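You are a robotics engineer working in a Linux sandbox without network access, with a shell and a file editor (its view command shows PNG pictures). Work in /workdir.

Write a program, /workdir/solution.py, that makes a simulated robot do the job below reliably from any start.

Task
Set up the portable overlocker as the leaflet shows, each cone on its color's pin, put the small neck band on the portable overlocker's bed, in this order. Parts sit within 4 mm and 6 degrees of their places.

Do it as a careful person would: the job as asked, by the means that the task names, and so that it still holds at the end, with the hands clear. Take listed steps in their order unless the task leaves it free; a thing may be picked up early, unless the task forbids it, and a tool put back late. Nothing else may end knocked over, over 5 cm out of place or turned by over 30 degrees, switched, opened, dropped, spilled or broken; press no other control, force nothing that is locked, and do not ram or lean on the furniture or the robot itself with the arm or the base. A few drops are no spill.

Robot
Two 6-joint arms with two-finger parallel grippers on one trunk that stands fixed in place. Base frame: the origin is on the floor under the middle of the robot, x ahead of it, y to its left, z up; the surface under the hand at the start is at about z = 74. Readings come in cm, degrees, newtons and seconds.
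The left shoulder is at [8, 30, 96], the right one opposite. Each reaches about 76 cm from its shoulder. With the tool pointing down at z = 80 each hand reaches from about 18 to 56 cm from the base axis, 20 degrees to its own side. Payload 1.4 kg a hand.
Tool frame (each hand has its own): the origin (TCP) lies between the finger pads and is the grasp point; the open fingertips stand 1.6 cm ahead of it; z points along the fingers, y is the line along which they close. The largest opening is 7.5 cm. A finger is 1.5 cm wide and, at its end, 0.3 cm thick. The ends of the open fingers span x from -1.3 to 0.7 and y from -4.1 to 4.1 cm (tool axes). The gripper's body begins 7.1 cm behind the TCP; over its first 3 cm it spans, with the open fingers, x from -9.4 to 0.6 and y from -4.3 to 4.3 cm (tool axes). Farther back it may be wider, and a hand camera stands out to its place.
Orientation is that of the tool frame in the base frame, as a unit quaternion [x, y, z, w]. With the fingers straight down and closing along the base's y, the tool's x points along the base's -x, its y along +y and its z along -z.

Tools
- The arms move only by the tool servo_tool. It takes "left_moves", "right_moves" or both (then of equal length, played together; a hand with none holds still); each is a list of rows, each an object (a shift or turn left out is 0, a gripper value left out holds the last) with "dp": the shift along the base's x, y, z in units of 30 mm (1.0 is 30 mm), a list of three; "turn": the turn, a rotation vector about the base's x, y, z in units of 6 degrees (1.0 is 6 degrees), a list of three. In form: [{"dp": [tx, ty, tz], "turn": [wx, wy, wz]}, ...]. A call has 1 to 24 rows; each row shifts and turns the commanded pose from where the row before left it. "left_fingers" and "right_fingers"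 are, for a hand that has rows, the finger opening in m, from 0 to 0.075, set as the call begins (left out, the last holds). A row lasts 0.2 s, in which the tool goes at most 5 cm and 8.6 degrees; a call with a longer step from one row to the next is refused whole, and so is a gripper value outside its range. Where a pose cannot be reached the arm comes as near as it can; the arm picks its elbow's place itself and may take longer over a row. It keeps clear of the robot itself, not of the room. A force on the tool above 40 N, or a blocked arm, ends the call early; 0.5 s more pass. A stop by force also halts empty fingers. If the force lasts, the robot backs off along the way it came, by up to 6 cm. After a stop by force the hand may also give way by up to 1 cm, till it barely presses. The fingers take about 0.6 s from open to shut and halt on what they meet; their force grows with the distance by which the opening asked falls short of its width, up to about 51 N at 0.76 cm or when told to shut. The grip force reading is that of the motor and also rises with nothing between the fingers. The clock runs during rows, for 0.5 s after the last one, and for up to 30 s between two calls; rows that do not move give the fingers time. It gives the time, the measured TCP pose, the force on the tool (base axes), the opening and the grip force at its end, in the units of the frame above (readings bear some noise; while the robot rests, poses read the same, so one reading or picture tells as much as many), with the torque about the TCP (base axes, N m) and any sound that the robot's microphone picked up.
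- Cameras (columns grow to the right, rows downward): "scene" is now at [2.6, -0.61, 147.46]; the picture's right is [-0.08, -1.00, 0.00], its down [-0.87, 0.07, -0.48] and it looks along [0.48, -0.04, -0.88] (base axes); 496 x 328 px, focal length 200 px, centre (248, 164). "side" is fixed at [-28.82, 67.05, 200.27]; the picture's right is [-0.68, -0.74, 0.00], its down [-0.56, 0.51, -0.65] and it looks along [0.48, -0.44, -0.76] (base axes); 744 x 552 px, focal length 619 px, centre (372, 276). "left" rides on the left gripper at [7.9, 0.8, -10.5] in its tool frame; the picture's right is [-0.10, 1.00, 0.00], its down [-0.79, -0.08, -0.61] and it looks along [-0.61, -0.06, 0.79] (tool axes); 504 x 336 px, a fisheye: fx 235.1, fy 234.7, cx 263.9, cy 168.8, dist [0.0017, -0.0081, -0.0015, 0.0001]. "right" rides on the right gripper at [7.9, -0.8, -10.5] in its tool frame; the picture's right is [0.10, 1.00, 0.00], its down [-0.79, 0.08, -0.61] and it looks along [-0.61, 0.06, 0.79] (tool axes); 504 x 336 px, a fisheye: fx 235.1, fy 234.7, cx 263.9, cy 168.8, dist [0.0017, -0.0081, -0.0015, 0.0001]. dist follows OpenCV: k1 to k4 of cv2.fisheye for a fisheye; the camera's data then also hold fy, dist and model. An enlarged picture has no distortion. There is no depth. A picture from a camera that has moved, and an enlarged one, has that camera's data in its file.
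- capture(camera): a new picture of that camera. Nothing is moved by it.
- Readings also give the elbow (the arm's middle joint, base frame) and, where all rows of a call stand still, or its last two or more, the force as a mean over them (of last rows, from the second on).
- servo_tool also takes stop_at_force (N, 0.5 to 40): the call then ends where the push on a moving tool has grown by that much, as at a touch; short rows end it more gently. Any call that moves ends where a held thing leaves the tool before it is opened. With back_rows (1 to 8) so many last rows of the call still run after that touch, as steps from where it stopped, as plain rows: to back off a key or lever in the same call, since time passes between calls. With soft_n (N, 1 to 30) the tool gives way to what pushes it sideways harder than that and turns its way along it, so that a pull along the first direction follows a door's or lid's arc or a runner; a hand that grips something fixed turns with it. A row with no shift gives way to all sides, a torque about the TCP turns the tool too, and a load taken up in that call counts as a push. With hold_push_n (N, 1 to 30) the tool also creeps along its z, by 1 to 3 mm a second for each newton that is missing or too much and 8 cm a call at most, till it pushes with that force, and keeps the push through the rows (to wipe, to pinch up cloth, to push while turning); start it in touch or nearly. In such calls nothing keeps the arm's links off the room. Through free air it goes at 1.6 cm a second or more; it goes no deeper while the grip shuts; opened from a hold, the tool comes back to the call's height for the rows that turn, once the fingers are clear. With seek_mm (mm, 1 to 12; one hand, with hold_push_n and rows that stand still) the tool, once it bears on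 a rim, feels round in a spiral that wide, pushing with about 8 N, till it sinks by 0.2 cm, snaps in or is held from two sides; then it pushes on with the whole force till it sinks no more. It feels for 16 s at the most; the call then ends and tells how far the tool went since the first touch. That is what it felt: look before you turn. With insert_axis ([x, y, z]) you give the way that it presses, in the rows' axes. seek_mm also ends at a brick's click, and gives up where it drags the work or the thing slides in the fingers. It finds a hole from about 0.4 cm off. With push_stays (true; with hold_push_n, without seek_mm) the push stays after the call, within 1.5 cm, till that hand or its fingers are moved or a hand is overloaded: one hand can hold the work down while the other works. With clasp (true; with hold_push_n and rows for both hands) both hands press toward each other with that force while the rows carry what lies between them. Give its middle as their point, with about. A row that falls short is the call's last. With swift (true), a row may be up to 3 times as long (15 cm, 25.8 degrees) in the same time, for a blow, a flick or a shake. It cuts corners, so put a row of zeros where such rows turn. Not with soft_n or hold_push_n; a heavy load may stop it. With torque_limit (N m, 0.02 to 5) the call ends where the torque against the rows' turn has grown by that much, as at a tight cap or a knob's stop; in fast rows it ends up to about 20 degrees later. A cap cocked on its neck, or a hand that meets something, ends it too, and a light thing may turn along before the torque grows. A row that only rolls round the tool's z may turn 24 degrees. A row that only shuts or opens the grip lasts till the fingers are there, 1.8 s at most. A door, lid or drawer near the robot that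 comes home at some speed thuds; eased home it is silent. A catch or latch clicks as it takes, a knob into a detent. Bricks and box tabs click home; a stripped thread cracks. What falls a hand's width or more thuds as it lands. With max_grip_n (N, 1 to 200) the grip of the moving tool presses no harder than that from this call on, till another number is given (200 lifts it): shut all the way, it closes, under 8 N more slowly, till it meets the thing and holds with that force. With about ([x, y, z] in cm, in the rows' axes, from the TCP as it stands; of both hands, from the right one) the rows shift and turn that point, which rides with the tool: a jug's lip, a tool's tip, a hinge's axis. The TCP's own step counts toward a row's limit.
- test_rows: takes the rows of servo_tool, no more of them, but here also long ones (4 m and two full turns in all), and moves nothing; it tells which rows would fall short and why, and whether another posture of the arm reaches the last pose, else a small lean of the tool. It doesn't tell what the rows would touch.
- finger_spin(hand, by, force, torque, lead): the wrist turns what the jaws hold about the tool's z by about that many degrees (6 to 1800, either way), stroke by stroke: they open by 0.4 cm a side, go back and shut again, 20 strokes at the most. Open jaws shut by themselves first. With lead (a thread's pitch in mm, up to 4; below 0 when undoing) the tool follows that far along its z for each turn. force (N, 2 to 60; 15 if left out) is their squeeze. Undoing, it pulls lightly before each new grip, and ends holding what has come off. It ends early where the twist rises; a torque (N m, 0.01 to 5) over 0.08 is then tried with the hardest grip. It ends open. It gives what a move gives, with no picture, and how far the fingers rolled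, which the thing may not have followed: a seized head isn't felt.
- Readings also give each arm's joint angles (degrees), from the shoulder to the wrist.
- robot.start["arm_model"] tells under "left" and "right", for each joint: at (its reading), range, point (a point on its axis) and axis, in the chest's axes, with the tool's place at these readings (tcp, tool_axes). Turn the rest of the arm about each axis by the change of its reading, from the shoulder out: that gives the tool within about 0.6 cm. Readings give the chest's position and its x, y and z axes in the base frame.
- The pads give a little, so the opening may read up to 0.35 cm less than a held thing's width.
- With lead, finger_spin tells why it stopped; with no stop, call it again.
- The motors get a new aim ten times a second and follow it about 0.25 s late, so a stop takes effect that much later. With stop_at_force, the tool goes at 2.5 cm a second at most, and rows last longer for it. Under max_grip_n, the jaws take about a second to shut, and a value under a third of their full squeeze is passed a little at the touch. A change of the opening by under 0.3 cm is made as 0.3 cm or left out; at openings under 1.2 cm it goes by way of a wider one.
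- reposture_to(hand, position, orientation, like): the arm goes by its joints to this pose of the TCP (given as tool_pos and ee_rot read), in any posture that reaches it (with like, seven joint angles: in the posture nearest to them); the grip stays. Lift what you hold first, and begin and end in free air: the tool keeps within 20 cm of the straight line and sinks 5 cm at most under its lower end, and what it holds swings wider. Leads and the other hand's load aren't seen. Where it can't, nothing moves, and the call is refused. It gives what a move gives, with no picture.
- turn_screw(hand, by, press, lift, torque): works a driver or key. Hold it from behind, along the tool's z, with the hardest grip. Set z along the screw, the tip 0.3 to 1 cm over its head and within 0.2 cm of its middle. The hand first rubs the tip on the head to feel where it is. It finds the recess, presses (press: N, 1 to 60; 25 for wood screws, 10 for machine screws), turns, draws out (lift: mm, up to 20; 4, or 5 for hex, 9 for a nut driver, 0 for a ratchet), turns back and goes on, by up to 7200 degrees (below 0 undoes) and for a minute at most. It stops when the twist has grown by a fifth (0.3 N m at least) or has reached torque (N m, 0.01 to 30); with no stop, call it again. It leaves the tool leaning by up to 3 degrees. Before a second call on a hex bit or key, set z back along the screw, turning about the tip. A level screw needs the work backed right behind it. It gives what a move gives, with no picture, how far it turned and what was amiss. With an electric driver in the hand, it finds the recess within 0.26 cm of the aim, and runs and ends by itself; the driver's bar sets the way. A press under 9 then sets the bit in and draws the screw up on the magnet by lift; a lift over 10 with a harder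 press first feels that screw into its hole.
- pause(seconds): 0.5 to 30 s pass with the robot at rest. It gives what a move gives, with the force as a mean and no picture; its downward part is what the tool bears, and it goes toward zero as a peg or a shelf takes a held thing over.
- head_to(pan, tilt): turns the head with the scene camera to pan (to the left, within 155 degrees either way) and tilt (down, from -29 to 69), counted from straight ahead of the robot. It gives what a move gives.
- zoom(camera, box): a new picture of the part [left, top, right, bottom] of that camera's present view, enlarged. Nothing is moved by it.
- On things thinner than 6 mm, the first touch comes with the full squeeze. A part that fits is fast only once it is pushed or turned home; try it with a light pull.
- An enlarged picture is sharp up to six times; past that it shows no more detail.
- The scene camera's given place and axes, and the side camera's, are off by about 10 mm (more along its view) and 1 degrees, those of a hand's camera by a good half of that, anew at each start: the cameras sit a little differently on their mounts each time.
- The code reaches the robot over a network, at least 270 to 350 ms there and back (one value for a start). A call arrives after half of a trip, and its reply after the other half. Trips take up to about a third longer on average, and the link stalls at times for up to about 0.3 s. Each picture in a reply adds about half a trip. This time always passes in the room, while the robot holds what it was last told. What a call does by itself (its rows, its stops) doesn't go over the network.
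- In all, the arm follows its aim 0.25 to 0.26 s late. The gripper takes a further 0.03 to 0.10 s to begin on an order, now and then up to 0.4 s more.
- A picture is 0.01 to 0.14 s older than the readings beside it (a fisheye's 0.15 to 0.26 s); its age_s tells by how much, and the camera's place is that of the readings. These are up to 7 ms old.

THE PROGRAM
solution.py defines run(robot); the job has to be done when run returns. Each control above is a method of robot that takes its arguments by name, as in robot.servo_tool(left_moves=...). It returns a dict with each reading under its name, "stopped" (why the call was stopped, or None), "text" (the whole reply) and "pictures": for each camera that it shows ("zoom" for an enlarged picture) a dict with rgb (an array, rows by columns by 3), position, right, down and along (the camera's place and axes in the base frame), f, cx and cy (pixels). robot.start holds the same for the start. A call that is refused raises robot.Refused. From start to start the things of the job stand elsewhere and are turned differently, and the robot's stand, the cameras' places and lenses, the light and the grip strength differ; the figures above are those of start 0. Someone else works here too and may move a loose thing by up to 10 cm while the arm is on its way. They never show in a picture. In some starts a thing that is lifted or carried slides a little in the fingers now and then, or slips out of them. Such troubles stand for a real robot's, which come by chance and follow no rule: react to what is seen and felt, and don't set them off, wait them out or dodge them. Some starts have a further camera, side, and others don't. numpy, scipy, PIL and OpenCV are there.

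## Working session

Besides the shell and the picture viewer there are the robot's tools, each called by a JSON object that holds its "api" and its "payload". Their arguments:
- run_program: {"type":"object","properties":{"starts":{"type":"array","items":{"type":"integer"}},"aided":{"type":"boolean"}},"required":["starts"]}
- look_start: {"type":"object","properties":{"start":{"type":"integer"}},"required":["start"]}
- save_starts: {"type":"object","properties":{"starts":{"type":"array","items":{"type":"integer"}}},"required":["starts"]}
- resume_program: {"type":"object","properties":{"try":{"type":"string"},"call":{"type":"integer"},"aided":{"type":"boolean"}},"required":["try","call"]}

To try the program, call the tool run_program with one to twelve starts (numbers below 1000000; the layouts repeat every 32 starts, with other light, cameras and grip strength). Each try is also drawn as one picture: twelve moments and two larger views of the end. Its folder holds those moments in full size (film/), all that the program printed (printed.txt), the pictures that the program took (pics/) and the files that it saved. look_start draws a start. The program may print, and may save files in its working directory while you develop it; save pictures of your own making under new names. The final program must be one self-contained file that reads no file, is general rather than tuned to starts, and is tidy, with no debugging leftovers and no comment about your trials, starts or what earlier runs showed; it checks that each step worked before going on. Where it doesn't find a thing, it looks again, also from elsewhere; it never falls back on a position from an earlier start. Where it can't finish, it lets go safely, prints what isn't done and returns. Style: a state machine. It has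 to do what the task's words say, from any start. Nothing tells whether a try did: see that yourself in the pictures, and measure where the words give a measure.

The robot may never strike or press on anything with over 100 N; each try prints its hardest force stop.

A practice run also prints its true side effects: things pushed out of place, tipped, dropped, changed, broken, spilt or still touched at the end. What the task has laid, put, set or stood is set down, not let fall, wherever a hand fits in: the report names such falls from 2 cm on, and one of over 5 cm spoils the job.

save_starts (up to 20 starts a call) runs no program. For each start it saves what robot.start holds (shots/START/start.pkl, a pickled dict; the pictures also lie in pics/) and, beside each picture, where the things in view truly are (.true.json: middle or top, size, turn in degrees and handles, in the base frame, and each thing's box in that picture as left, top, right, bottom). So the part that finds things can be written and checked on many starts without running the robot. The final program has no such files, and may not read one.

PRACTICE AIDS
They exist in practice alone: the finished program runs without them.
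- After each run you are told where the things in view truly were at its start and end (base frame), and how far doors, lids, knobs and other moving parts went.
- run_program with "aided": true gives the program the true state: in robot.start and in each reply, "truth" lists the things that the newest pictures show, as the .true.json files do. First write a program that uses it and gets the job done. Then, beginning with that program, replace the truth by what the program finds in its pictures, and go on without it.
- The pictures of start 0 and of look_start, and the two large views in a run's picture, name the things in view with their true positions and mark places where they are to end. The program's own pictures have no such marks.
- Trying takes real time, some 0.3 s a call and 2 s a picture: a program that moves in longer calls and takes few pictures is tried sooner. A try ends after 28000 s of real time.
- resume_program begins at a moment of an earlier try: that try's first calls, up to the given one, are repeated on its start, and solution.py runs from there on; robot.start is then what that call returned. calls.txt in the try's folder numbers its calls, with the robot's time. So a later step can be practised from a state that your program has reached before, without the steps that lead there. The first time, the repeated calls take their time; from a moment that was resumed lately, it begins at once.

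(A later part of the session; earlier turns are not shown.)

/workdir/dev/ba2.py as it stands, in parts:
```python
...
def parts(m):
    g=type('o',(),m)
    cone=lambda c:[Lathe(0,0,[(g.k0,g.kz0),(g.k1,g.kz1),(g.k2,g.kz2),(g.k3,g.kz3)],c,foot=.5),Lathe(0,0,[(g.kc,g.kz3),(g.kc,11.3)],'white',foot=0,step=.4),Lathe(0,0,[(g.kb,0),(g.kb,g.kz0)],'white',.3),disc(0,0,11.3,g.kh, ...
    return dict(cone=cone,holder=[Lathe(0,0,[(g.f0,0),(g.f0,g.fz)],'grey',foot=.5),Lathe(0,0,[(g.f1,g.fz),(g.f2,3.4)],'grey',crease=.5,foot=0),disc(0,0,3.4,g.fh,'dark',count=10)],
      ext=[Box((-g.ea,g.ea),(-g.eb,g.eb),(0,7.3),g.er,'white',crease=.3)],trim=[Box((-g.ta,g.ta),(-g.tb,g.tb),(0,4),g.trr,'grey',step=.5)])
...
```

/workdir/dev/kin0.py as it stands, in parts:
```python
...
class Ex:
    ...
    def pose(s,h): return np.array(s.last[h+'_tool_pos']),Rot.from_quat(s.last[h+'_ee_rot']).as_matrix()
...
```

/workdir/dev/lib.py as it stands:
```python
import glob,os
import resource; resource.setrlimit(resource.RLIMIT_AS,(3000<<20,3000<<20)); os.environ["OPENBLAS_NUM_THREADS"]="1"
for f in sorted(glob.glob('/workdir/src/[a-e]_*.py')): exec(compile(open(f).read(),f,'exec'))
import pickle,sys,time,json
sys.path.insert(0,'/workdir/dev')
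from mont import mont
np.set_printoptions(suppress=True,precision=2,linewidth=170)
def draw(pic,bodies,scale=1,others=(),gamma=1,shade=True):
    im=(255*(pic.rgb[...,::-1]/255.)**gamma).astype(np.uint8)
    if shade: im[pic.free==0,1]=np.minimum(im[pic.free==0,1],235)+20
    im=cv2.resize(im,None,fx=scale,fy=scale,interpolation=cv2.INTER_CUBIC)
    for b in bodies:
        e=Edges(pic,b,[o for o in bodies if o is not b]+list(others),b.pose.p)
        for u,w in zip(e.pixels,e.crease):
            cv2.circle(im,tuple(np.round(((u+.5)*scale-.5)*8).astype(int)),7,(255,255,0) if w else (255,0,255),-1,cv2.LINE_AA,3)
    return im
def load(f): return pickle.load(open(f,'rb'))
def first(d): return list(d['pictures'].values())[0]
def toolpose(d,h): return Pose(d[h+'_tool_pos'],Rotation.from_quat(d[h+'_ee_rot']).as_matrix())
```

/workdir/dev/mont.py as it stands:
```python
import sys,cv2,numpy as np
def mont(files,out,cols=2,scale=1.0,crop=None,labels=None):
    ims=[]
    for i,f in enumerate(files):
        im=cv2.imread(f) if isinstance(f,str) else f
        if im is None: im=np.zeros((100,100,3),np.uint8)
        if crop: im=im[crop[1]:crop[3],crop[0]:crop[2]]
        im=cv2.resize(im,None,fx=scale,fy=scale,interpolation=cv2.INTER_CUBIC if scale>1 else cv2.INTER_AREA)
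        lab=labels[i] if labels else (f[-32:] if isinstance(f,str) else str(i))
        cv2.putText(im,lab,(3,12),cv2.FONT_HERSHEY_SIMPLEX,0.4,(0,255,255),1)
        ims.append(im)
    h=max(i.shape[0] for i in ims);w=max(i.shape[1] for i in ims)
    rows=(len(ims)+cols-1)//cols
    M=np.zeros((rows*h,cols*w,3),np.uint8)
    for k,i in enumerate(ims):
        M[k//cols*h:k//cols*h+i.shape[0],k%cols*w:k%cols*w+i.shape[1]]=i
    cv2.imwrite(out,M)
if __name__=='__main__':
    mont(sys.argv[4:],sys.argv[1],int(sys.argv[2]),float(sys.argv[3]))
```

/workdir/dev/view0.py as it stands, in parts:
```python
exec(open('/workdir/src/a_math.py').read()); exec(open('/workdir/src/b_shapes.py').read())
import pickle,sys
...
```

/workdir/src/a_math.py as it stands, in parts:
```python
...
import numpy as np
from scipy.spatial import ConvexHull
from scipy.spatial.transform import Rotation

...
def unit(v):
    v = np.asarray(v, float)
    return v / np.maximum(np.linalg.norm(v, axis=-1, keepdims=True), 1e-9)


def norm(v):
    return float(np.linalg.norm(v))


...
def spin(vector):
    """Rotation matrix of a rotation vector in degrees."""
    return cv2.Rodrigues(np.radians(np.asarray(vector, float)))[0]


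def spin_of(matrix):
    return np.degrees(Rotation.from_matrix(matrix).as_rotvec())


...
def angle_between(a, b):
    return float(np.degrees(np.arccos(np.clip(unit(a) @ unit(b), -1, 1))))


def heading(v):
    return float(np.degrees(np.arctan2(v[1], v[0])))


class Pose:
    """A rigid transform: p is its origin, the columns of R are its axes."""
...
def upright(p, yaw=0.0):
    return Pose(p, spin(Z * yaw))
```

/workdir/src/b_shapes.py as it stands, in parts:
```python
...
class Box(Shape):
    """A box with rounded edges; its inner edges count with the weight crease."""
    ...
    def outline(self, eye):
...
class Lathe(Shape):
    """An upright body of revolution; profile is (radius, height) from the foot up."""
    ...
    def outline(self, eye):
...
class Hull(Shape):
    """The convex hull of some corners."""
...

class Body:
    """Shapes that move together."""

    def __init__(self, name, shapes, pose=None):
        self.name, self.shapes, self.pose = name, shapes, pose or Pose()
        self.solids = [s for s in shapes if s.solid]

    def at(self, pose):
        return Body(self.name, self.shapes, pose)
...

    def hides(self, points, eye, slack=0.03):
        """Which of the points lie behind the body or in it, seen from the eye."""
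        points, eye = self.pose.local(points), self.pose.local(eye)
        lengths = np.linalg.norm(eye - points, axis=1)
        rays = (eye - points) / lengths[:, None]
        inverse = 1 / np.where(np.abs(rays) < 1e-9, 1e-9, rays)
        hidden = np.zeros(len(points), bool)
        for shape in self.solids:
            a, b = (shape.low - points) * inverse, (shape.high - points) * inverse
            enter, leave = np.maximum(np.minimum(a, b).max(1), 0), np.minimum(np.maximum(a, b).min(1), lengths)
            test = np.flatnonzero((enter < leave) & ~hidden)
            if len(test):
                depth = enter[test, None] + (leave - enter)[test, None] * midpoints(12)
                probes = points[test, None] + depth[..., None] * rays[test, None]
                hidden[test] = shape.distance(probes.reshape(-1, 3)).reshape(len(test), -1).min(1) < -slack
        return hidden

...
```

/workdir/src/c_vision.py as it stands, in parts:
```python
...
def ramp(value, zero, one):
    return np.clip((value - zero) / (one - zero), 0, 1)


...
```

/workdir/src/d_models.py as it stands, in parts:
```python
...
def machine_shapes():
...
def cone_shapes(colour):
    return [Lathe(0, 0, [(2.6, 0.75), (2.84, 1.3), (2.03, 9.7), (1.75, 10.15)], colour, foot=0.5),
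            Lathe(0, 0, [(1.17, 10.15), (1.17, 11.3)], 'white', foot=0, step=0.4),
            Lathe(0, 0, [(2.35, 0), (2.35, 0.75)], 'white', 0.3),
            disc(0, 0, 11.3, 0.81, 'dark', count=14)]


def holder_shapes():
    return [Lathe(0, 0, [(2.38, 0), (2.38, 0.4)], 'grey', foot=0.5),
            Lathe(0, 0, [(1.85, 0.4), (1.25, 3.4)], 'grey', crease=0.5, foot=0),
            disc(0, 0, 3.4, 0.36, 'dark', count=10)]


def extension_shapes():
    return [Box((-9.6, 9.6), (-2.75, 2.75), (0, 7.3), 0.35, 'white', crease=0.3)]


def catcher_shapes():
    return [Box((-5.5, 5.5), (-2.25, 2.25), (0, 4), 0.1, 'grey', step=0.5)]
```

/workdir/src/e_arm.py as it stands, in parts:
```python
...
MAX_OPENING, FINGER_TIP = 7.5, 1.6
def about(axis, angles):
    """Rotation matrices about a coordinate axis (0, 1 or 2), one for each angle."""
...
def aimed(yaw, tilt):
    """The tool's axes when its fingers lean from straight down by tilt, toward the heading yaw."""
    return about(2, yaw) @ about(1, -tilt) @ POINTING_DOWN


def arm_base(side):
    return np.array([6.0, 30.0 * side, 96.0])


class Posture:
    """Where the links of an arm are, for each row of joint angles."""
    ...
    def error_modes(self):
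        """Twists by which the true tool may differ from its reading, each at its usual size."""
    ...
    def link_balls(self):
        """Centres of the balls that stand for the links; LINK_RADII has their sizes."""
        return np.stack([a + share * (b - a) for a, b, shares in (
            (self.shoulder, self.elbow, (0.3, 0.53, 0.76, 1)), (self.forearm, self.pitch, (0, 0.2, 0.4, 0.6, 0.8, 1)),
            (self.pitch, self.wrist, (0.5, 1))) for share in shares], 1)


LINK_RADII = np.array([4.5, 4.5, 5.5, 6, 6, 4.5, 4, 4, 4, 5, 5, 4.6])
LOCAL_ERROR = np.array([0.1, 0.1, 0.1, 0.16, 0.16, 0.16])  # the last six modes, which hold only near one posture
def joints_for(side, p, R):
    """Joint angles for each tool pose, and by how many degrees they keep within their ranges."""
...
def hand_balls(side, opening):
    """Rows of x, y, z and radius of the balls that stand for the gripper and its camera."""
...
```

View /workdir/tmp/m1.png

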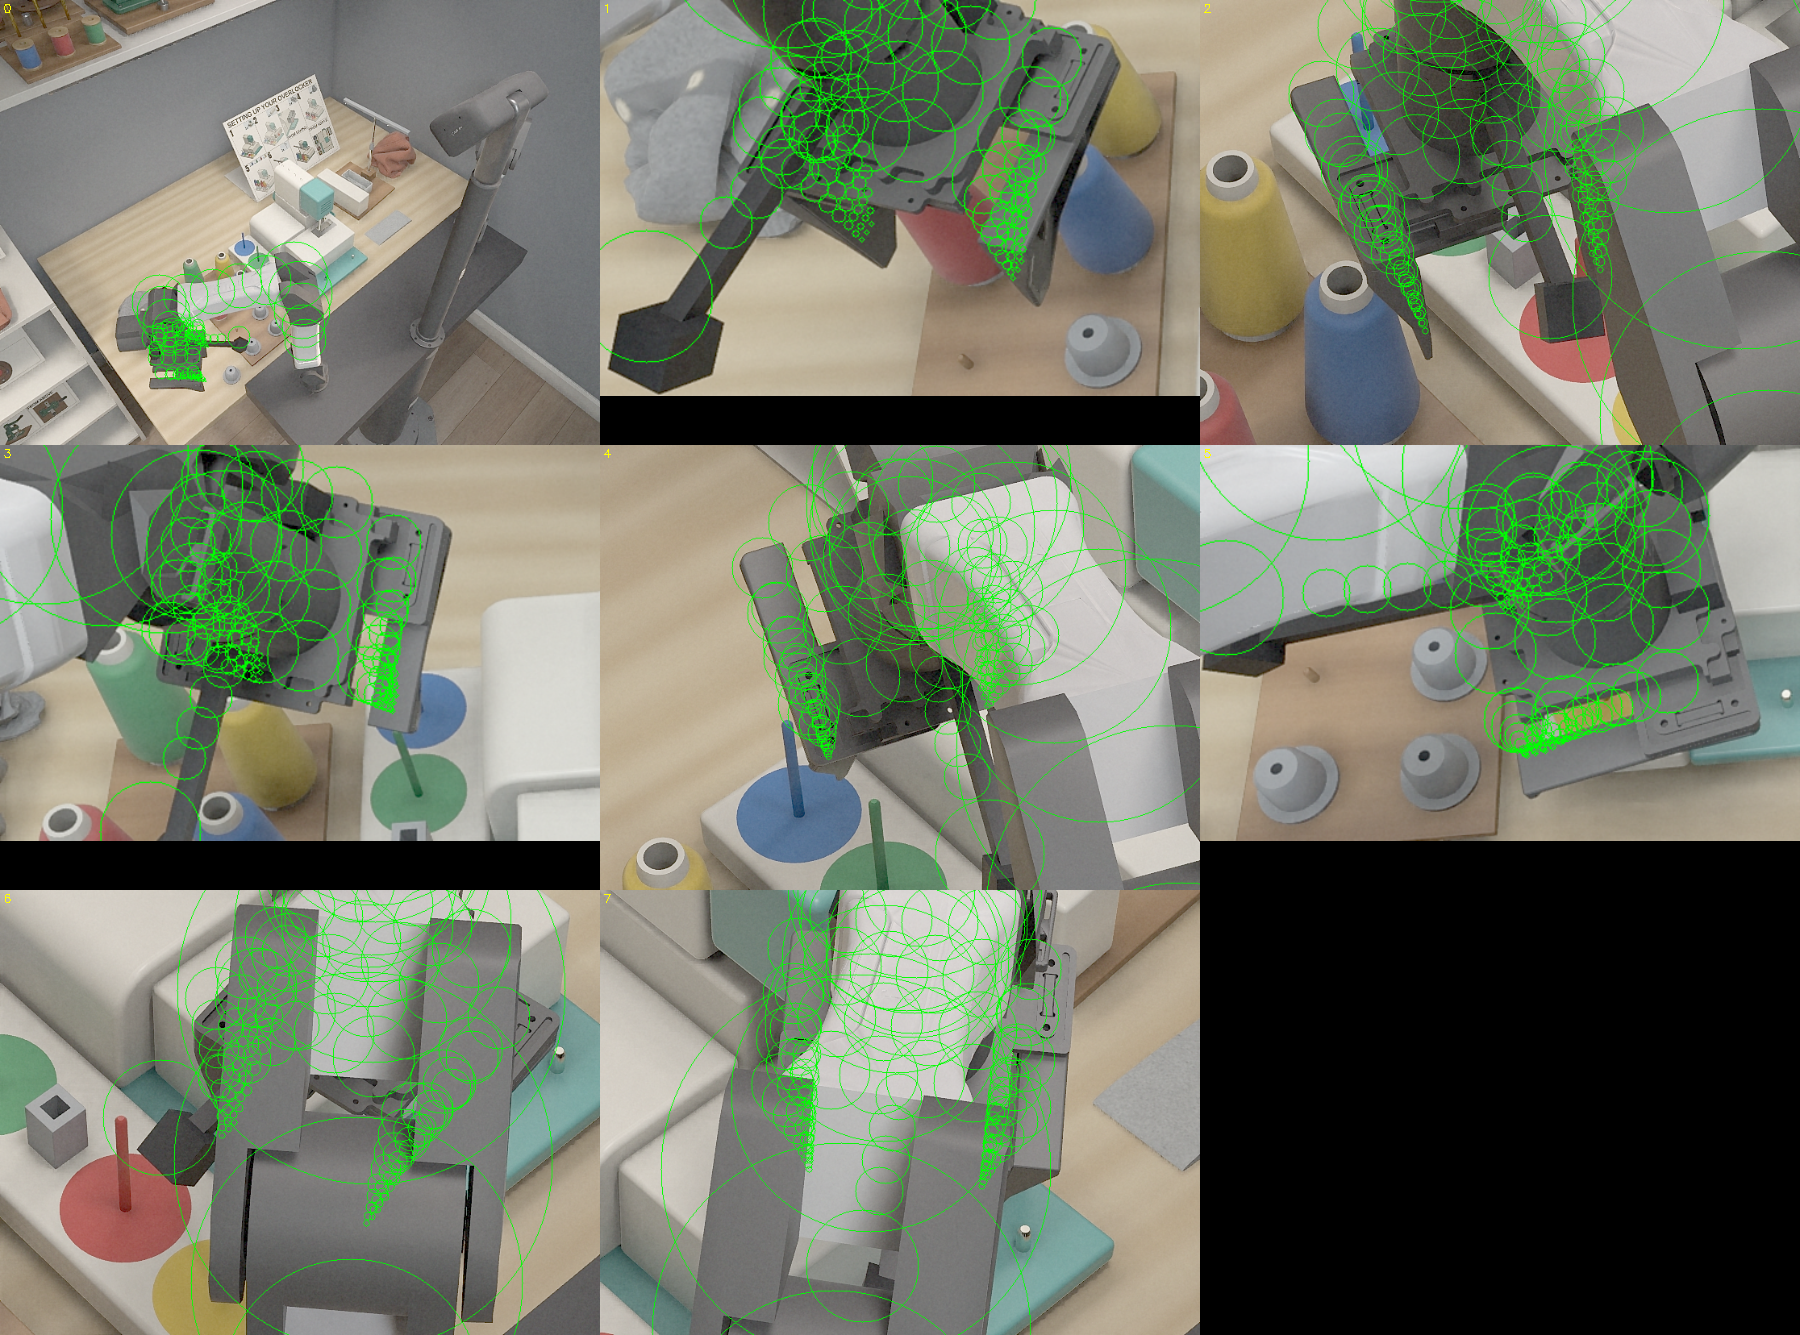

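```bash
cd /workdir && python - <<'E'
s=open('src/e_arm.py').read()
s=s.replace('''        return np.stack([a + share * (b - a) for a, b, shares in (
            (self.shoulder, self.elbow, (0.3, 0.53, 0.76, 1)), (self.forearm, self.pitch, (0, 0.2, 0.4, 0.6, 0.8, 1)),
            (self.pitch, self.wrist, (0.5, 1))) for share in shares], 1)


LINK_RADII = np.array([4.5, 4.5, 5.5, 6, 6, 4.5, 4, 4, 4, 5, 5, 4.6])''','''        motor = -4.5 * self.yaw_axis
        return np.stack([a + share * (b - a) for a, b, shares in (
            (self.shoulder, self.elbow, (0.3, 0.53, 0.76, 1)), (self.forearm, self.pitch, (0, 0.2, 0.4, 0.6, 0.8, 1)),
            (self.pitch, self.wrist, (0.5, 1)), (self.pitch + motor, self.wrist + motor, (0.5, 1))) for share in shares], 1)


LINK_RADII = np.array([4.5, 4.5, 5.5, 6, 6, 4.5, 4, 4, 4, 5, 5, 4.2, 3.8, 3.8])''')
open('src/e_arm.py','w').write(s)
s=open('src/b_shapes.py').read()
a=s.index('class Body:'); b=s.index('    def hides(')
s=s[:a]+'''class Balls(Shape):
    def __init__(self, centres, radii):
        super().__init__(None, 0.0)
        self.centres, self.radii = centres, radii
        self.low, self.high = (centres - radii[:, None]).min(0), (centres + radii[:, None]).max(0)

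    def distance(self, points):
        return (cdist(points, self.centres) - self.radii).min(1)


def near_box(points, low, high, reach):
    """Indices of the points that lie within their reach of the box."""
    gap = np.maximum(low - points, points - high)
    return np.flatnonzero(np.maximum(np.maximum(gap[:, 0], gap[:, 1]), gap[:, 2]) < reach)


class Body:
    """Shapes that move together."""

    def __init__(self, shapes, pose=None):
        self.shapes, self.pose = shapes, pose or Pose()
        self.solids = [s for s in shapes if s.solid]

    def at(self, pose):
        return Body(self.shapes, pose)

    def bounds(self):
        return np.min([s.low for s in self.solids], 0), np.max([s.high for s in self.solids], 0)

    def limit(self, points, distances):
        """Lowers each of the distances to that of its point from the body."""
        local = self.pose.local(points)
        close = near_box(local, *self.bounds(), distances)
        if len(close):
            local, best = local[close], distances[close]
            for shape in self.solids:
                chosen = near_box(local, shape.low, shape.high, best)
                if len(chosen):
                    best[chosen] = np.minimum(best[chosen], shape.distance(local[chosen]))
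            distances[close] = best

'''+s[b:]
open('src/b_shapes.py','w').write(s)
s=open('src/a_math.py').read()
s=s.replace("from scipy.spatial import ConvexHull\n","from scipy.sparse.csgraph import dijkstra\nfrom scipy.spatial import ConvexHull\nfrom scipy.spatial.distance import cdist\n")
s=s.replace('''def spin_of(matrix):''','''def spins(vectors):
    return Rotation.from_rotvec(vectors, degrees=True).as_matrix()


def spin_of(matrix):''')
open('src/a_math.py','w').write(s)
s=open('src/d_models.py').read()
s+='''

def tree_shapes():
    return [Box((-0.5, 0.5), (-0.5, 0.5), (0, 3.2), 0, 'grey', step=0.4),
            Lathe(0, 0, [(0.4, 3.2), (0.4, 27.0)], 'metal', 0.6, foot=0),
            Lathe(0, 0, [(0.72, 13.7), (0.72, 16.1)], 'grey', step=0.3),
            Box((-13.2, 13.2), (-0.75, 0.75), (27.0, 28.4), 0.25, 'grey', foot=1),
            Box((-12.7, 12.7), (-0.3, 0.3), (26.2, 27.0), weight=0)]
'''
open('src/d_models.py','w').write(s)
E
cat > src/f_parts.py <<'E'


# --------------------------------------------------------------------------- how each thing is taken

class Grasp:
    """A tool pose in a part's frame; the fingers meet it at width and come with gap to spare on each side."""

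    def __init__(self, spot, R, width, cost, gap=1.0, finger_point=(-0.1, 0, 1.1)):
        self.pose = Pose(spot - R @ finger_point, R)
        self.width, self.cost = width, cost
        self.opening = min(width + 2 * gap, MAX_OPENING)


class Kind:
    """What all parts of one sort have in common."""

    def __init__(self, shapes, turns, grasps, lift, squeeze):
        self.body, self.grasps, self.lift, self.squeeze = Body(shapes), grasps, lift, squeeze
        self.round = turns > 2
        self.symmetries = about(2, np.arange(turns) * 360 / turns)
        low, high = self.body.bounds()
        self.middle = (low + high) / 2
        self.skin = skin_points(self.body)


def skin_points(body):
    """Points spread over the body's edges and sides."""
    eyes = 500 * np.array([X, Y, X + Y, X - Y, Z + 0.01 * X])
    points = np.vstack([s.outline(eye)[:, :3] for s in body.solids if s.weight for eye in eyes])
    chosen, room = [], np.full(len(points), np.inf)
    while room.max() > 1.1:
        chosen.append(points[room.argmax()])
        room = np.minimum(room, np.linalg.norm(points - chosen[-1], axis=1))
    return np.array(chosen)


def lean_cost(tilt, best):
    return ((tilt - best) / 60) ** 2


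def holder_kind():
    grasps = [Grasp(1.45 * Z, aimed(0, tilt), 3.4, lean_cost(tilt, 15), gap)
              for tilt in range(-60, 91, 10) for gap in [0.9]]
    return Kind(holder_shapes(), 36, grasps, 3.0, 15)


def cone_kind(colour):
    grasps = [Grasp(height * Z, aimed(0, tilt), width, lean_cost(tilt, 25) + cost, 0.9)
              for height, width, cost in ((7.6, 4.5, 0), (5.2, 4.95, 0.5)) for tilt in range(-80, 91, 10)]
    return Kind(cone_shapes(colour), 36, grasps, 3.0, 20)


def extension_kind():
    grasps = [Grasp((x, 0, 6.2), aimed(0, tilt), 5.5, lean_cost(tilt, 10) + abs(x) / 2, 0.9,
                    (0.6 if tilt >= 0 else -0.45, 0, FINGER_TIP))
              for x in (0, -2) for tilt in range(-40, 51, 10)]
    return Kind(extension_shapes(), 2, grasps, 3.0, 45)


def catcher_kind():
    grasps = [Grasp((x, y, 2.7), aimed(0, tilt), 0.25, lean_cost(tilt, 15) + abs(x) / 6, 0.8)
              for x in (0, -1.5, -3) for y in (-2.12, 2.12) for tilt in range(-40, 61, 10)]
    grasps += [Grasp((x, 0, 2.7), aimed(90, tilt), 0.25, lean_cost(tilt, 15) + 1.0, 0.8)
               for x in (-5.37, 5.37) for tilt in range(-40, 51, 10)]
    return Kind(catcher_shapes(), 2, grasps, 3.0, 30)


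def tree_kind():
    grasps = [Grasp((x, 0, 27.7), aimed(0, tilt), 1.5, lean_cost(tilt, 30) + 1.0 + abs(x) / 3, 1.1, (-0.3, 0, 0.8))
              for x in (0, -3) for tilt in range(-40, 81, 10)]
    grasps += [Grasp(height * Z, aimed(yaw, sign * tilt), width, lean_cost(tilt, 70) + cost, 1.1, (-0.5, 0, 0.3))
               for height, width, cost in ((14.9, 1.45, 0), (19.0, 0.8, 0.6)) for yaw in range(0, 180, 10)
               for sign, tilt in ((1, 60), (1, 70), (1, 80), (1, 90), (-1, 60), (-1, 75))]
    return Kind(tree_shapes(), 2, grasps, 4.5, 45)
E
cat > src/g_plan.py <<'E'


# --------------------------------------------------------------------------- planning

FAR = 3.0  # clearance beyond this counts for nothing


class Reach:
    """One arm's geometry: its true tool pose is its reading plus error modes whose sizes are learnt on the way."""

    def __init__(self, side):
        self.side = side
        count = Posture(side, np.zeros(6)).error_modes().shape[-1]
        self.errors, self.doubt = np.zeros(count), np.eye(count)

    def true_poses(self, posture):
        twists = posture.error_modes() @ self.errors
        return posture.p + twists[:, :3], spins(twists[:, 3:]) @ posture.R

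    def joints_to(self, p, R):
        """The joint readings at which the tool truly has these poses, and their room to their limits."""
        joints, room = joints_for(self.side, p, R)
        for _ in range(2):
            twists = Posture(self.side, joints).error_modes() @ self.errors
            joints, room = joints_for(self.side, p - twists[:, :3], spins(-twists[:, 3:]) @ R)
        return joints, room

    def balls(self, joints, opening, load=None):
        """Centres and radii of the links, the hand and the points of its load, for each row of joints."""
        posture = Posture(self.side, joints)
        p, R = self.true_poses(posture)
        hand = hand_balls(self.side, round(opening, 1))
        if load is not None:
            hand = np.vstack([hand, np.c_[load, np.zeros(len(load))]])
        centres = p[:, None] + hand[:, :3] @ R.transpose(0, 2, 1)
        return np.concatenate([posture.link_balls(), centres], 1), np.r_[LINK_RADII, hand[:, 3]]

    def clearance(self, joints, opening, obstacles, load=None, part=None):
        """The least gap to the obstacles and the arm's own foot; a part may lie closer, between the fingers."""
        centres, radii = self.balls(joints, opening, load)
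        points, sizes = centres.reshape(-1, 3), np.tile(radii, len(centres))
        distances = sizes + FAR
        for body in obstacles:
            body.limit(points, distances)
        if part is not None:
            own = sizes + FAR
            part.limit(points, own)
            distances = np.minimum(distances, own + np.where(sizes < 0.7, 0.5, 0))
        gaps = (distances - sizes).reshape(len(centres), -1).min(1)
        foot = np.tile(arm_base(self.side), (len(centres), 1, 1))
        own = np.concatenate([foot, foot - 7 * Z, centres[:, :3]], 1)
        hand = np.arange(len(radii)) >= len(LINK_RADII) - 4
        apart = np.linalg.norm(centres[:, hand, None] - own[:, None], axis=-1) - radii[hand, None] - 6.0
        return np.minimum(gaps, apart.min((1, 2)))


class Site:
    """A tool pose at a part, with the way by which the open hand comes or leaves."""

    def __init__(self, tool, way, cost):
        self.tool, self.way, self.cost = tool, way, cost


APPROACH = 7.0


def best_site(reach, kind, grasp, pose, rise, obstacles):
    """The best way to have the grasp on a part at this pose, such that it can rise by so much in the hand."""
    frames = pose.R @ kind.symmetries
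    p, R = pose.p + frames @ grasp.pose.p, frames @ grasp.pose.R
    joints, room = reach.joints_to(p, R)
    raised, raised_room = reach.joints_to(p + rise * Z, R)
    room = np.minimum(room, raised_room)
    keep = np.flatnonzero(room > 1)
    if not len(keep):
        return None
    part = kind.body.at(pose)
    gap = reach.clearance(joints[keep], grasp.opening, obstacles, part=part)
    keep, gap = keep[gap > 0.1], gap[gap > 0.1]
    if not len(keep):
        return None
    p, R, joints, raised, room = p[keep], R[keep], joints[keep], raised[keep], room[keep]
    for share in (0.3, 0.65, 1.0):
        gap = np.minimum(gap, reach.clearance(joints + share * (raised - joints), grasp.width, obstacles) - 0.2 * share)
    best = None
    for way in (-R[:, :, 2], unit(Z - R[:, :, 2]), np.tile(Z, (len(p), 1))):
        away, away_room = reach.joints_to(p + APPROACH * way, R)
        least = gap
        for share in (0.15, 0.35, 0.65, 1.0):
            along = reach.joints_to(p + share * APPROACH * way, R)[0]
            least = np.minimum(least, reach.clearance(along, grasp.opening, obstacles, part=part) - 0.3 * share)
        slack = np.minimum(room, away_room)
        cost = (3 * ramp(least, 1.3, 0.1) ** 2 + 0.3 * ramp(least, FAR, 0) + 2 * ramp(slack, 14, 1) ** 2
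                + 0.6 * (joints[:, 4] / 80) ** 2 + 0.3 * (joints[:, 5] / 110) ** 2)
        cost[(least < 0.1) | (slack < 1)] = np.inf
        k = cost.argmin()
        if cost[k] < (best.cost if best else np.inf):
            best = Site(Pose(p[k], R[k]), APPROACH * way[k], cost[k])
    return best


class Carry:
    """A plan to take a part with one hand and put it somewhere."""

    def __init__(self, arm, grasp, pick, place):
        self.arm, self.grasp, self.pick, self.place = arm, grasp, pick, place
        self.cost = grasp.cost + pick.cost + place.cost


def plan_carry(arms, kind, start, goal, rise, obstacles):
    """The best plan that takes a part from start to goal in one grasp, or None."""
    best = None
    for grasp in sorted(kind.grasps, key=lambda g: g.cost):
        for arm in arms:
            if best and grasp.cost >= best.cost:
                return best
            pick = best_site(arm, kind, grasp, start, kind.lift, obstacles)
            if pick and (not best or grasp.cost + pick.cost < best.cost):
                place = best_site(arm, kind, grasp, goal, rise, obstacles)
                if place and (not best or grasp.cost + pick.cost + place.cost < best.cost):
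                    best = Carry(arm, grasp, pick, place)
    return best
E
sed -i 's/\[a-e\]_/[a-z]_/' dev/lib.py
cat > dev/feas.py <<'E'
exec(open('/workdir/dev/lib.py').read())
def truth(st): return json.load(open(glob.glob(f'/workdir/shots/{st}/pics/*scene.true.json')[0]))['things']
if __name__=='__main__':
  for st in (12,14,16,25,28,4):
    for t in truth(st):
        if t.get('tilt',0)>5 or 'bed' in t['name'] and st==12: print(st,t)
  for st in range(32):
    T=[]
    for f in glob.glob(f'/workdir/shots/{st}/pics/*.true.json'):
        for t in json.load(open(f))['things']:
            if not any(t['name']==u['name'] and t.get('centre')==u.get('centre') for u in T): T.append(t)
    if len(T)!=17: print(st,len(T))
E
timeout 100 python dev/feas.py
```

```text
12 {'name': 'thread cone', 'centre': [59.5, 37.3, 76.3], 'size': [5.7, 5.4, 11.3], 'yaw': 108.0, 'tilt': 95, 'foot_top_z': [72.3, 80.3], 'box': [147, 107, 164, 133]}
12 {'name': 'bed extension', 'centre': [47.3, -20.9, 78.4], 'size': [5.5, 19.2, 7.3], 'yaw': -86.0, 'tilt': 0, 'foot_top_z': [74.8, 82.1], 'box': [292, 118, 319, 171]}
12 {'name': "portable overlocker's bed", 'top': [51.5, -9.8, 83.5], 'size': [11.2, 20.0], 'yaw': 89.0}
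14 {'name': 'thread cone', 'centre': [44.0, 39.3, 77.4], 'size': [5.7, 5.4, 11.3], 'yaw': -2.0, 'tilt': 81, 'foot_top_z': [73.8, 81.0], 'box': [112, 184, 147, 199]}
16 {'name': 'cone holder', 'centre': [35.1, 38.1, 76.2], 'size': [4.8, 4.6, 3.4], 'yaw': 60.0, 'tilt': 14, 'foot_top_z': [73.8, 78.7], 'box': [133, 194, 149, 208]}
16 {'name': 'thread cone', 'centre': [63.4, 39.0, 76.3], 'size': [5.7, 5.4, 11.3], 'yaw': 128.0, 'tilt': 95, 'foot_top_z': [72.0, 80.7]}
25 {'name': 'thread cone', 'centre': [69.5, 19.0, 76.3], 'size': [5.7, 5.4, 11.3], 'yaw': 89.0, 'tilt': 95, 'foot_top_z': [72.0, 80.7], 'box': [178, 113, 191, 136]}
28 {'name': 'thread cone', 'centre': [60.8, 35.0, 76.3], 'size': [5.7, 5.4, 11.3], 'yaw': 83.0, 'tilt': 95, 'foot_top_z': [73.1, 79.5], 'box': [150, 158, 167, 181]}
28 {'name': 'cone holder', 'centre': [28.9, 42.8, 76.4], 'size': [4.8, 4.6, 3.4], 'yaw': -86.0, 'tilt': 19, 'foot_top_z': [73.9, 78.8], 'box': [118, 234, 134, 248]}
4 {'name': 'cone holder', 'centre': [30.5, 23.1, 76.2], 'size': [4.8, 4.6, 3.4], 'yaw': 5.0, 'tilt': 12, 'foot_top_z': [74.0, 78.3], 'box': [142, 213, 157, 227]}
0 16
1 16
2 16
3 16
4 16
5 16
6 16
7 16
8 16
9 16
10 16
11 16
12 16
13 16
14 16
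15 16
16 16
17 16
18 16
19 16
20 16
21 16
22 16
23 16
24 16
25 16
26 16
27 16
28 16
29 16
30 16
31 16
```

```bash
cd /workdir && cat > dev/feas.py <<'E'
exec(open('/workdir/dev/lib.py').read())
def truth(st):
    T=[]
    for f in sorted(glob.glob(f'/workdir/shots/{st}/pics/*.true.json')):
        for t in json.load(open(f))['things']:
            if not any(t['name']==u['name'] and t.get('centre')==u.get('centre') for u in T): T.append(t)
    return T
KINDS={'cone holder':holder_kind(),'thread cone':cone_kind('red'),'bed extension':extension_kind(),'trim catcher':catcher_kind(),'thread tree':tree_kind()}
def world(st,flip=0):
    T=truth(st); parts=[]; fixed=[]
    for t in T:
        n=t['name']
        if 'top' in t: M=upright(t['top'],t['yaw'])@Pose((11,17,-9.5))
        elif n in KINDS:
            k=KINDS[n]; R=spin(Z*(t['yaw']+(90 if n=='bed extension' else 0)))
            if t['tilt']>45: R=spin(Z*(t['yaw']+180*flip))@spin(X*t['tilt'])
            parts.append([n,Pose(np.array(t['centre'])-R@k.middle,R)])
            if n=='thread tree': fixed.append(Body([Box((-2,2),(-2,2),(0,3.2))],parts[-1][1]))
        elif n in('grey cardigan','orange shorts'):
            c=np.array(t['corners'])[:,:2]; m=c.mean(0)
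            fixed.append(Body([Hull(np.r_[np.c_[m+(c-m)*1.1,[74]*4],np.c_[m+(c-m)*.8,[t['top_z']]*4]])]))
            if n=='orange shorts': off=np.array(t['centre'])-[52.5,-54.5,0]; off[2]=0
    fixed+=[Body([Box((0,120),(-100,100),(60,74)),Box((-9,15.5),(-44,44),(60,84)),Lathe(-5.5,0,[(4,80),(4,150)])]),
        Body([Hull([(x,y,z) for y in(-4,-46) for x,z in((67,74),(80,101),(85,74))]),Box((-50,120),(-90,-66),(0,200))],Pose(off)),Body(machine_shapes(),M)]
    return M,parts,fixed
def desc(c):
    def d(s): 
        z=s.tool.R[:,2]; j,r=c.arm.joints_to(s.tool.p[None],s.tool.R[None]); return f'{s.cost:.1f}(t{angle_between(z,-Z):.0f} h{heading(z):.0f} r{r[0]:.0f})'
    return f"{'RL'[c.arm.side>0]} g{c.grasp.cost:.1f}/w{c.grasp.width}@{c.grasp.pose.p[0]:.0f},{c.grasp.pose.p[2]:.0f} {d(c.pick)} {d(c.place)}"
if __name__=='__main__':
  arms=[Reach(1),Reach(-1)]
  for a in sys.argv[1:]:
    st=int(a.rstrip('f')); M,parts,fixed=world(st,a.endswith('f')); print('---',a,M.p)
    jobs=[('bed extension',upright((-13.15,-17,2.2+1.4),90),2.5),('trim catcher',Pose((9.7,-29.5,.4)),3.5)]
    jobs+=[('cone holder',Pose((x,0,3.5)),8.3) for x in PINS.values()]+[('thread cone',Pose((x,0,3.9)),8.3) for x in PINS.values()]+[('thread tree',Pose((0,0,3.5)),4.5)]
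    done=set()
    for n,g,rise in jobs:
        t0=time.time(); C=[i for i,p in enumerate(parts) if p[0]==n and i not in done]
        if n=='thread cone':
            o=sorted([i for i,p in enumerate(parts) if p[0]==n],key=lambda i:i)
        i=min(C,key=lambda i:parts[i][1].p[0])
        obs=fixed+[KINDS[p[0]].body.at(p[1]) for j,p in enumerate(parts) if j!=i]
        c=plan_carry(arms,KINDS[n],parts[i][1],M@g,rise,obs)
        if c is None or c.cost>2.5 or len(sys.argv)<4: print(f'{n[-7:]:8}',parts[i][1].p.round(0),round(parts[i][1].tilt),desc(c) if c else 'NONE',f'{time.time()-t0:.1f}s')
        parts[i][1]=M@g; done.add(i)
E
timeout 550 python dev/feas.py 0 12
```

```text
Traceback (most recent call last):
  File "/workdir/dev/feas.py", line 33, in <module>
    st=int(a.rstrip('f')); M,parts,fixed=world(st,a.endswith('f')); print('---',a,M.p)
                                         ~~~~~^^^^^^^^^^^^^^^^^^^^
  File "/workdir/dev/feas.py", line 24, in world
    Body([Hull([(x,y,z) for y in(-4,-46) for x,z in((67,74),(80,101),(85,74))]),Box((-50,120),(-90,-66),(0,200))],Pose(off)),Body(machine_shapes(),M)]
                                                                                                                       ^^^
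UnboundLocalError: cannot access local variable 'off' where it is not associated with a value
```

```bash
cd /workdir && python - <<'E'
s=open('dev/feas.py').read()
s=s.replace("if n=='orange shorts': off=np.array(t['centre'])-[52.5,-54.5,0]; off[2]=0","if n=='grey cardigan': off=np.array(t['centre'])-[54.5,50.9,0]; off[2]=0")
open('dev/feas.py','w').write(s)
E
python - <<'E'
import json,glob,collections
c=collections.Counter()
for st in range(32):
    N=set()
    for f in glob.glob(f'/workdir/shots/{st}/pics/*.true.json'):
        for t in json.load(open(f))['things']: N.add(t['name'])
    c.update(N)
print(c)
print([t['name'] for t in json.load(open('/workdir/shots/0/pics/000_scene.true.json'))['things']] if glob.glob('/workdir/shots/0/pics/000_scene.true.json') else glob.glob('/workdir/shots/0/pics/*'))
E
timeout 550 python dev/feas.py 0 12
```

```text
Counter({'trim catcher': 32, 'bed extension': 32, 'thread tree': 32, 'thread cone': 32, "portable overlocker's bed": 32, 'cone holder': 32, 'small neck band': 32, 'cone board': 31, 'grey cardigan': 27, 'fittings board': 25, 'orange shorts': 12, 'portable overlocker': 1})
['cone holder', 'thread cone', 'cone holder', 'thread cone', 'cone holder', 'thread cone', 'cone holder', 'thread cone', 'thread tree', 'bed extension', 'trim catcher', 'small neck band', "portable overlocker's bed", 'cone board', 'fittings board', 'grey cardigan']
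--- 0 [42.7 13.7 74. ]
tension  [ 51. -26.  75.] 0 R g0.0/w5.5@0,8 0.2(t20 h4 r56) 2.2(t20 h90 r49) 0.8s
catcher  [ 52. -34.  75.] 0 NONE 0.4s
 holder  [25. 42. 74.] 0 L g0.0/w3.4@-0,2 0.8(t20 h70 r16) 0.8(t20 h-20 r50) 0.7s
 holder  [28. 33. 75.] 0 L g0.1/w3.4@-0,3 0.2(t0 h0 r32) 0.6(t0 h0 r32) 0.8s
 holder  [28. 24. 75.] 0 L g0.1/w3.4@-0,3 0.2(t0 h0 r33) 0.5(t0 h0 r43) 0.9s
 holder  [34. 24. 75.] 0 L g0.1/w3.4@-0,3 0.4(t0 h0 r28) 0.5(t0 h0 r47) 1.0s
ad cone  [42. 33. 75.] 0 L g0.0/w4.5@-0,9 0.2(t20 h-0 r49) 0.2(t20 h-20 r38) 0.5s
ad cone  [42. 24. 75.] 0 L g0.0/w4.5@-0,9 0.2(t20 h-10 r50) 0.2(t20 h-20 r49) 0.7s
ad cone  [52. 24. 75.] 0 L g0.0/w4.5@-0,9 0.2(t20 h-10 r54) 0.2(t20 h-30 r47) 0.6s
ad cone  [56. 32. 75.] 0 L g0.0/w4.5@-0,9 0.2(t20 h3 r47) 0.2(t20 h-30 r35) 0.6s
ad tree  [ 52. -41.  75.] 0 R g0.0/w1.45@-0,15 2.4(t70 h54 r15) 0.8(t70 h50 r59) 3.1s
--- 12 [34.69  1.5  74.  ]
tension  [ 47. -21.  75.] 0 R g0.0/w5.5@0,8 0.2(t20 h4 r59) 2.1(t20 h-1 r42) 0.8s
catcher  [ 48. -29.  75.] 0 NONE 0.4s
 holder  [22. 38. 75.] 0 L g0.1/w3.4@-0,3 0.2(t0 h0 r25) 0.5(t0 h0 r48) 0.8s
 holder  [22. 29. 75.] 0 L g0.1/w3.4@-0,3 0.2(t0 h0 r20) 0.5(t0 h0 r42) 0.8s
 holder  [30. 29. 75.] 0 L g0.1/w3.4@-0,3 0.3(t0 h0 r31) 0.5(t0 h0 r29) 0.9s
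 holder  [31. 46. 74.] 0 L g0.0/w3.4@-0,3 0.6(t10 h31 r42) 0.6(t10 h-61 r33) 0.7s
ad cone  [38. 38. 75.] 0 L g0.0/w4.5@-0,9 0.2(t20 h10 r41) 0.2(t20 h-31 r42) 0.5s
ad cone  [38. 30. 75.] 0 L g0.0/w4.5@-0,9 0.2(t20 h4 r40) 0.2(t20 h-41 r50) 0.6s
ad cone  [46. 29. 75.] 0 L g0.0/w4.5@-0,9 0.2(t20 h-0 r57) 0.2(t20 h-51 r50) 0.5s
ad cone  [54. 36. 77.] 95 NONE 0.1s
ad tree  [ 48. -36.  75.] 0 R g0.0/w1.45@0,14 0.4(t80 h-46 r28) 0.2(t80 h39 r17) 1.9s
```

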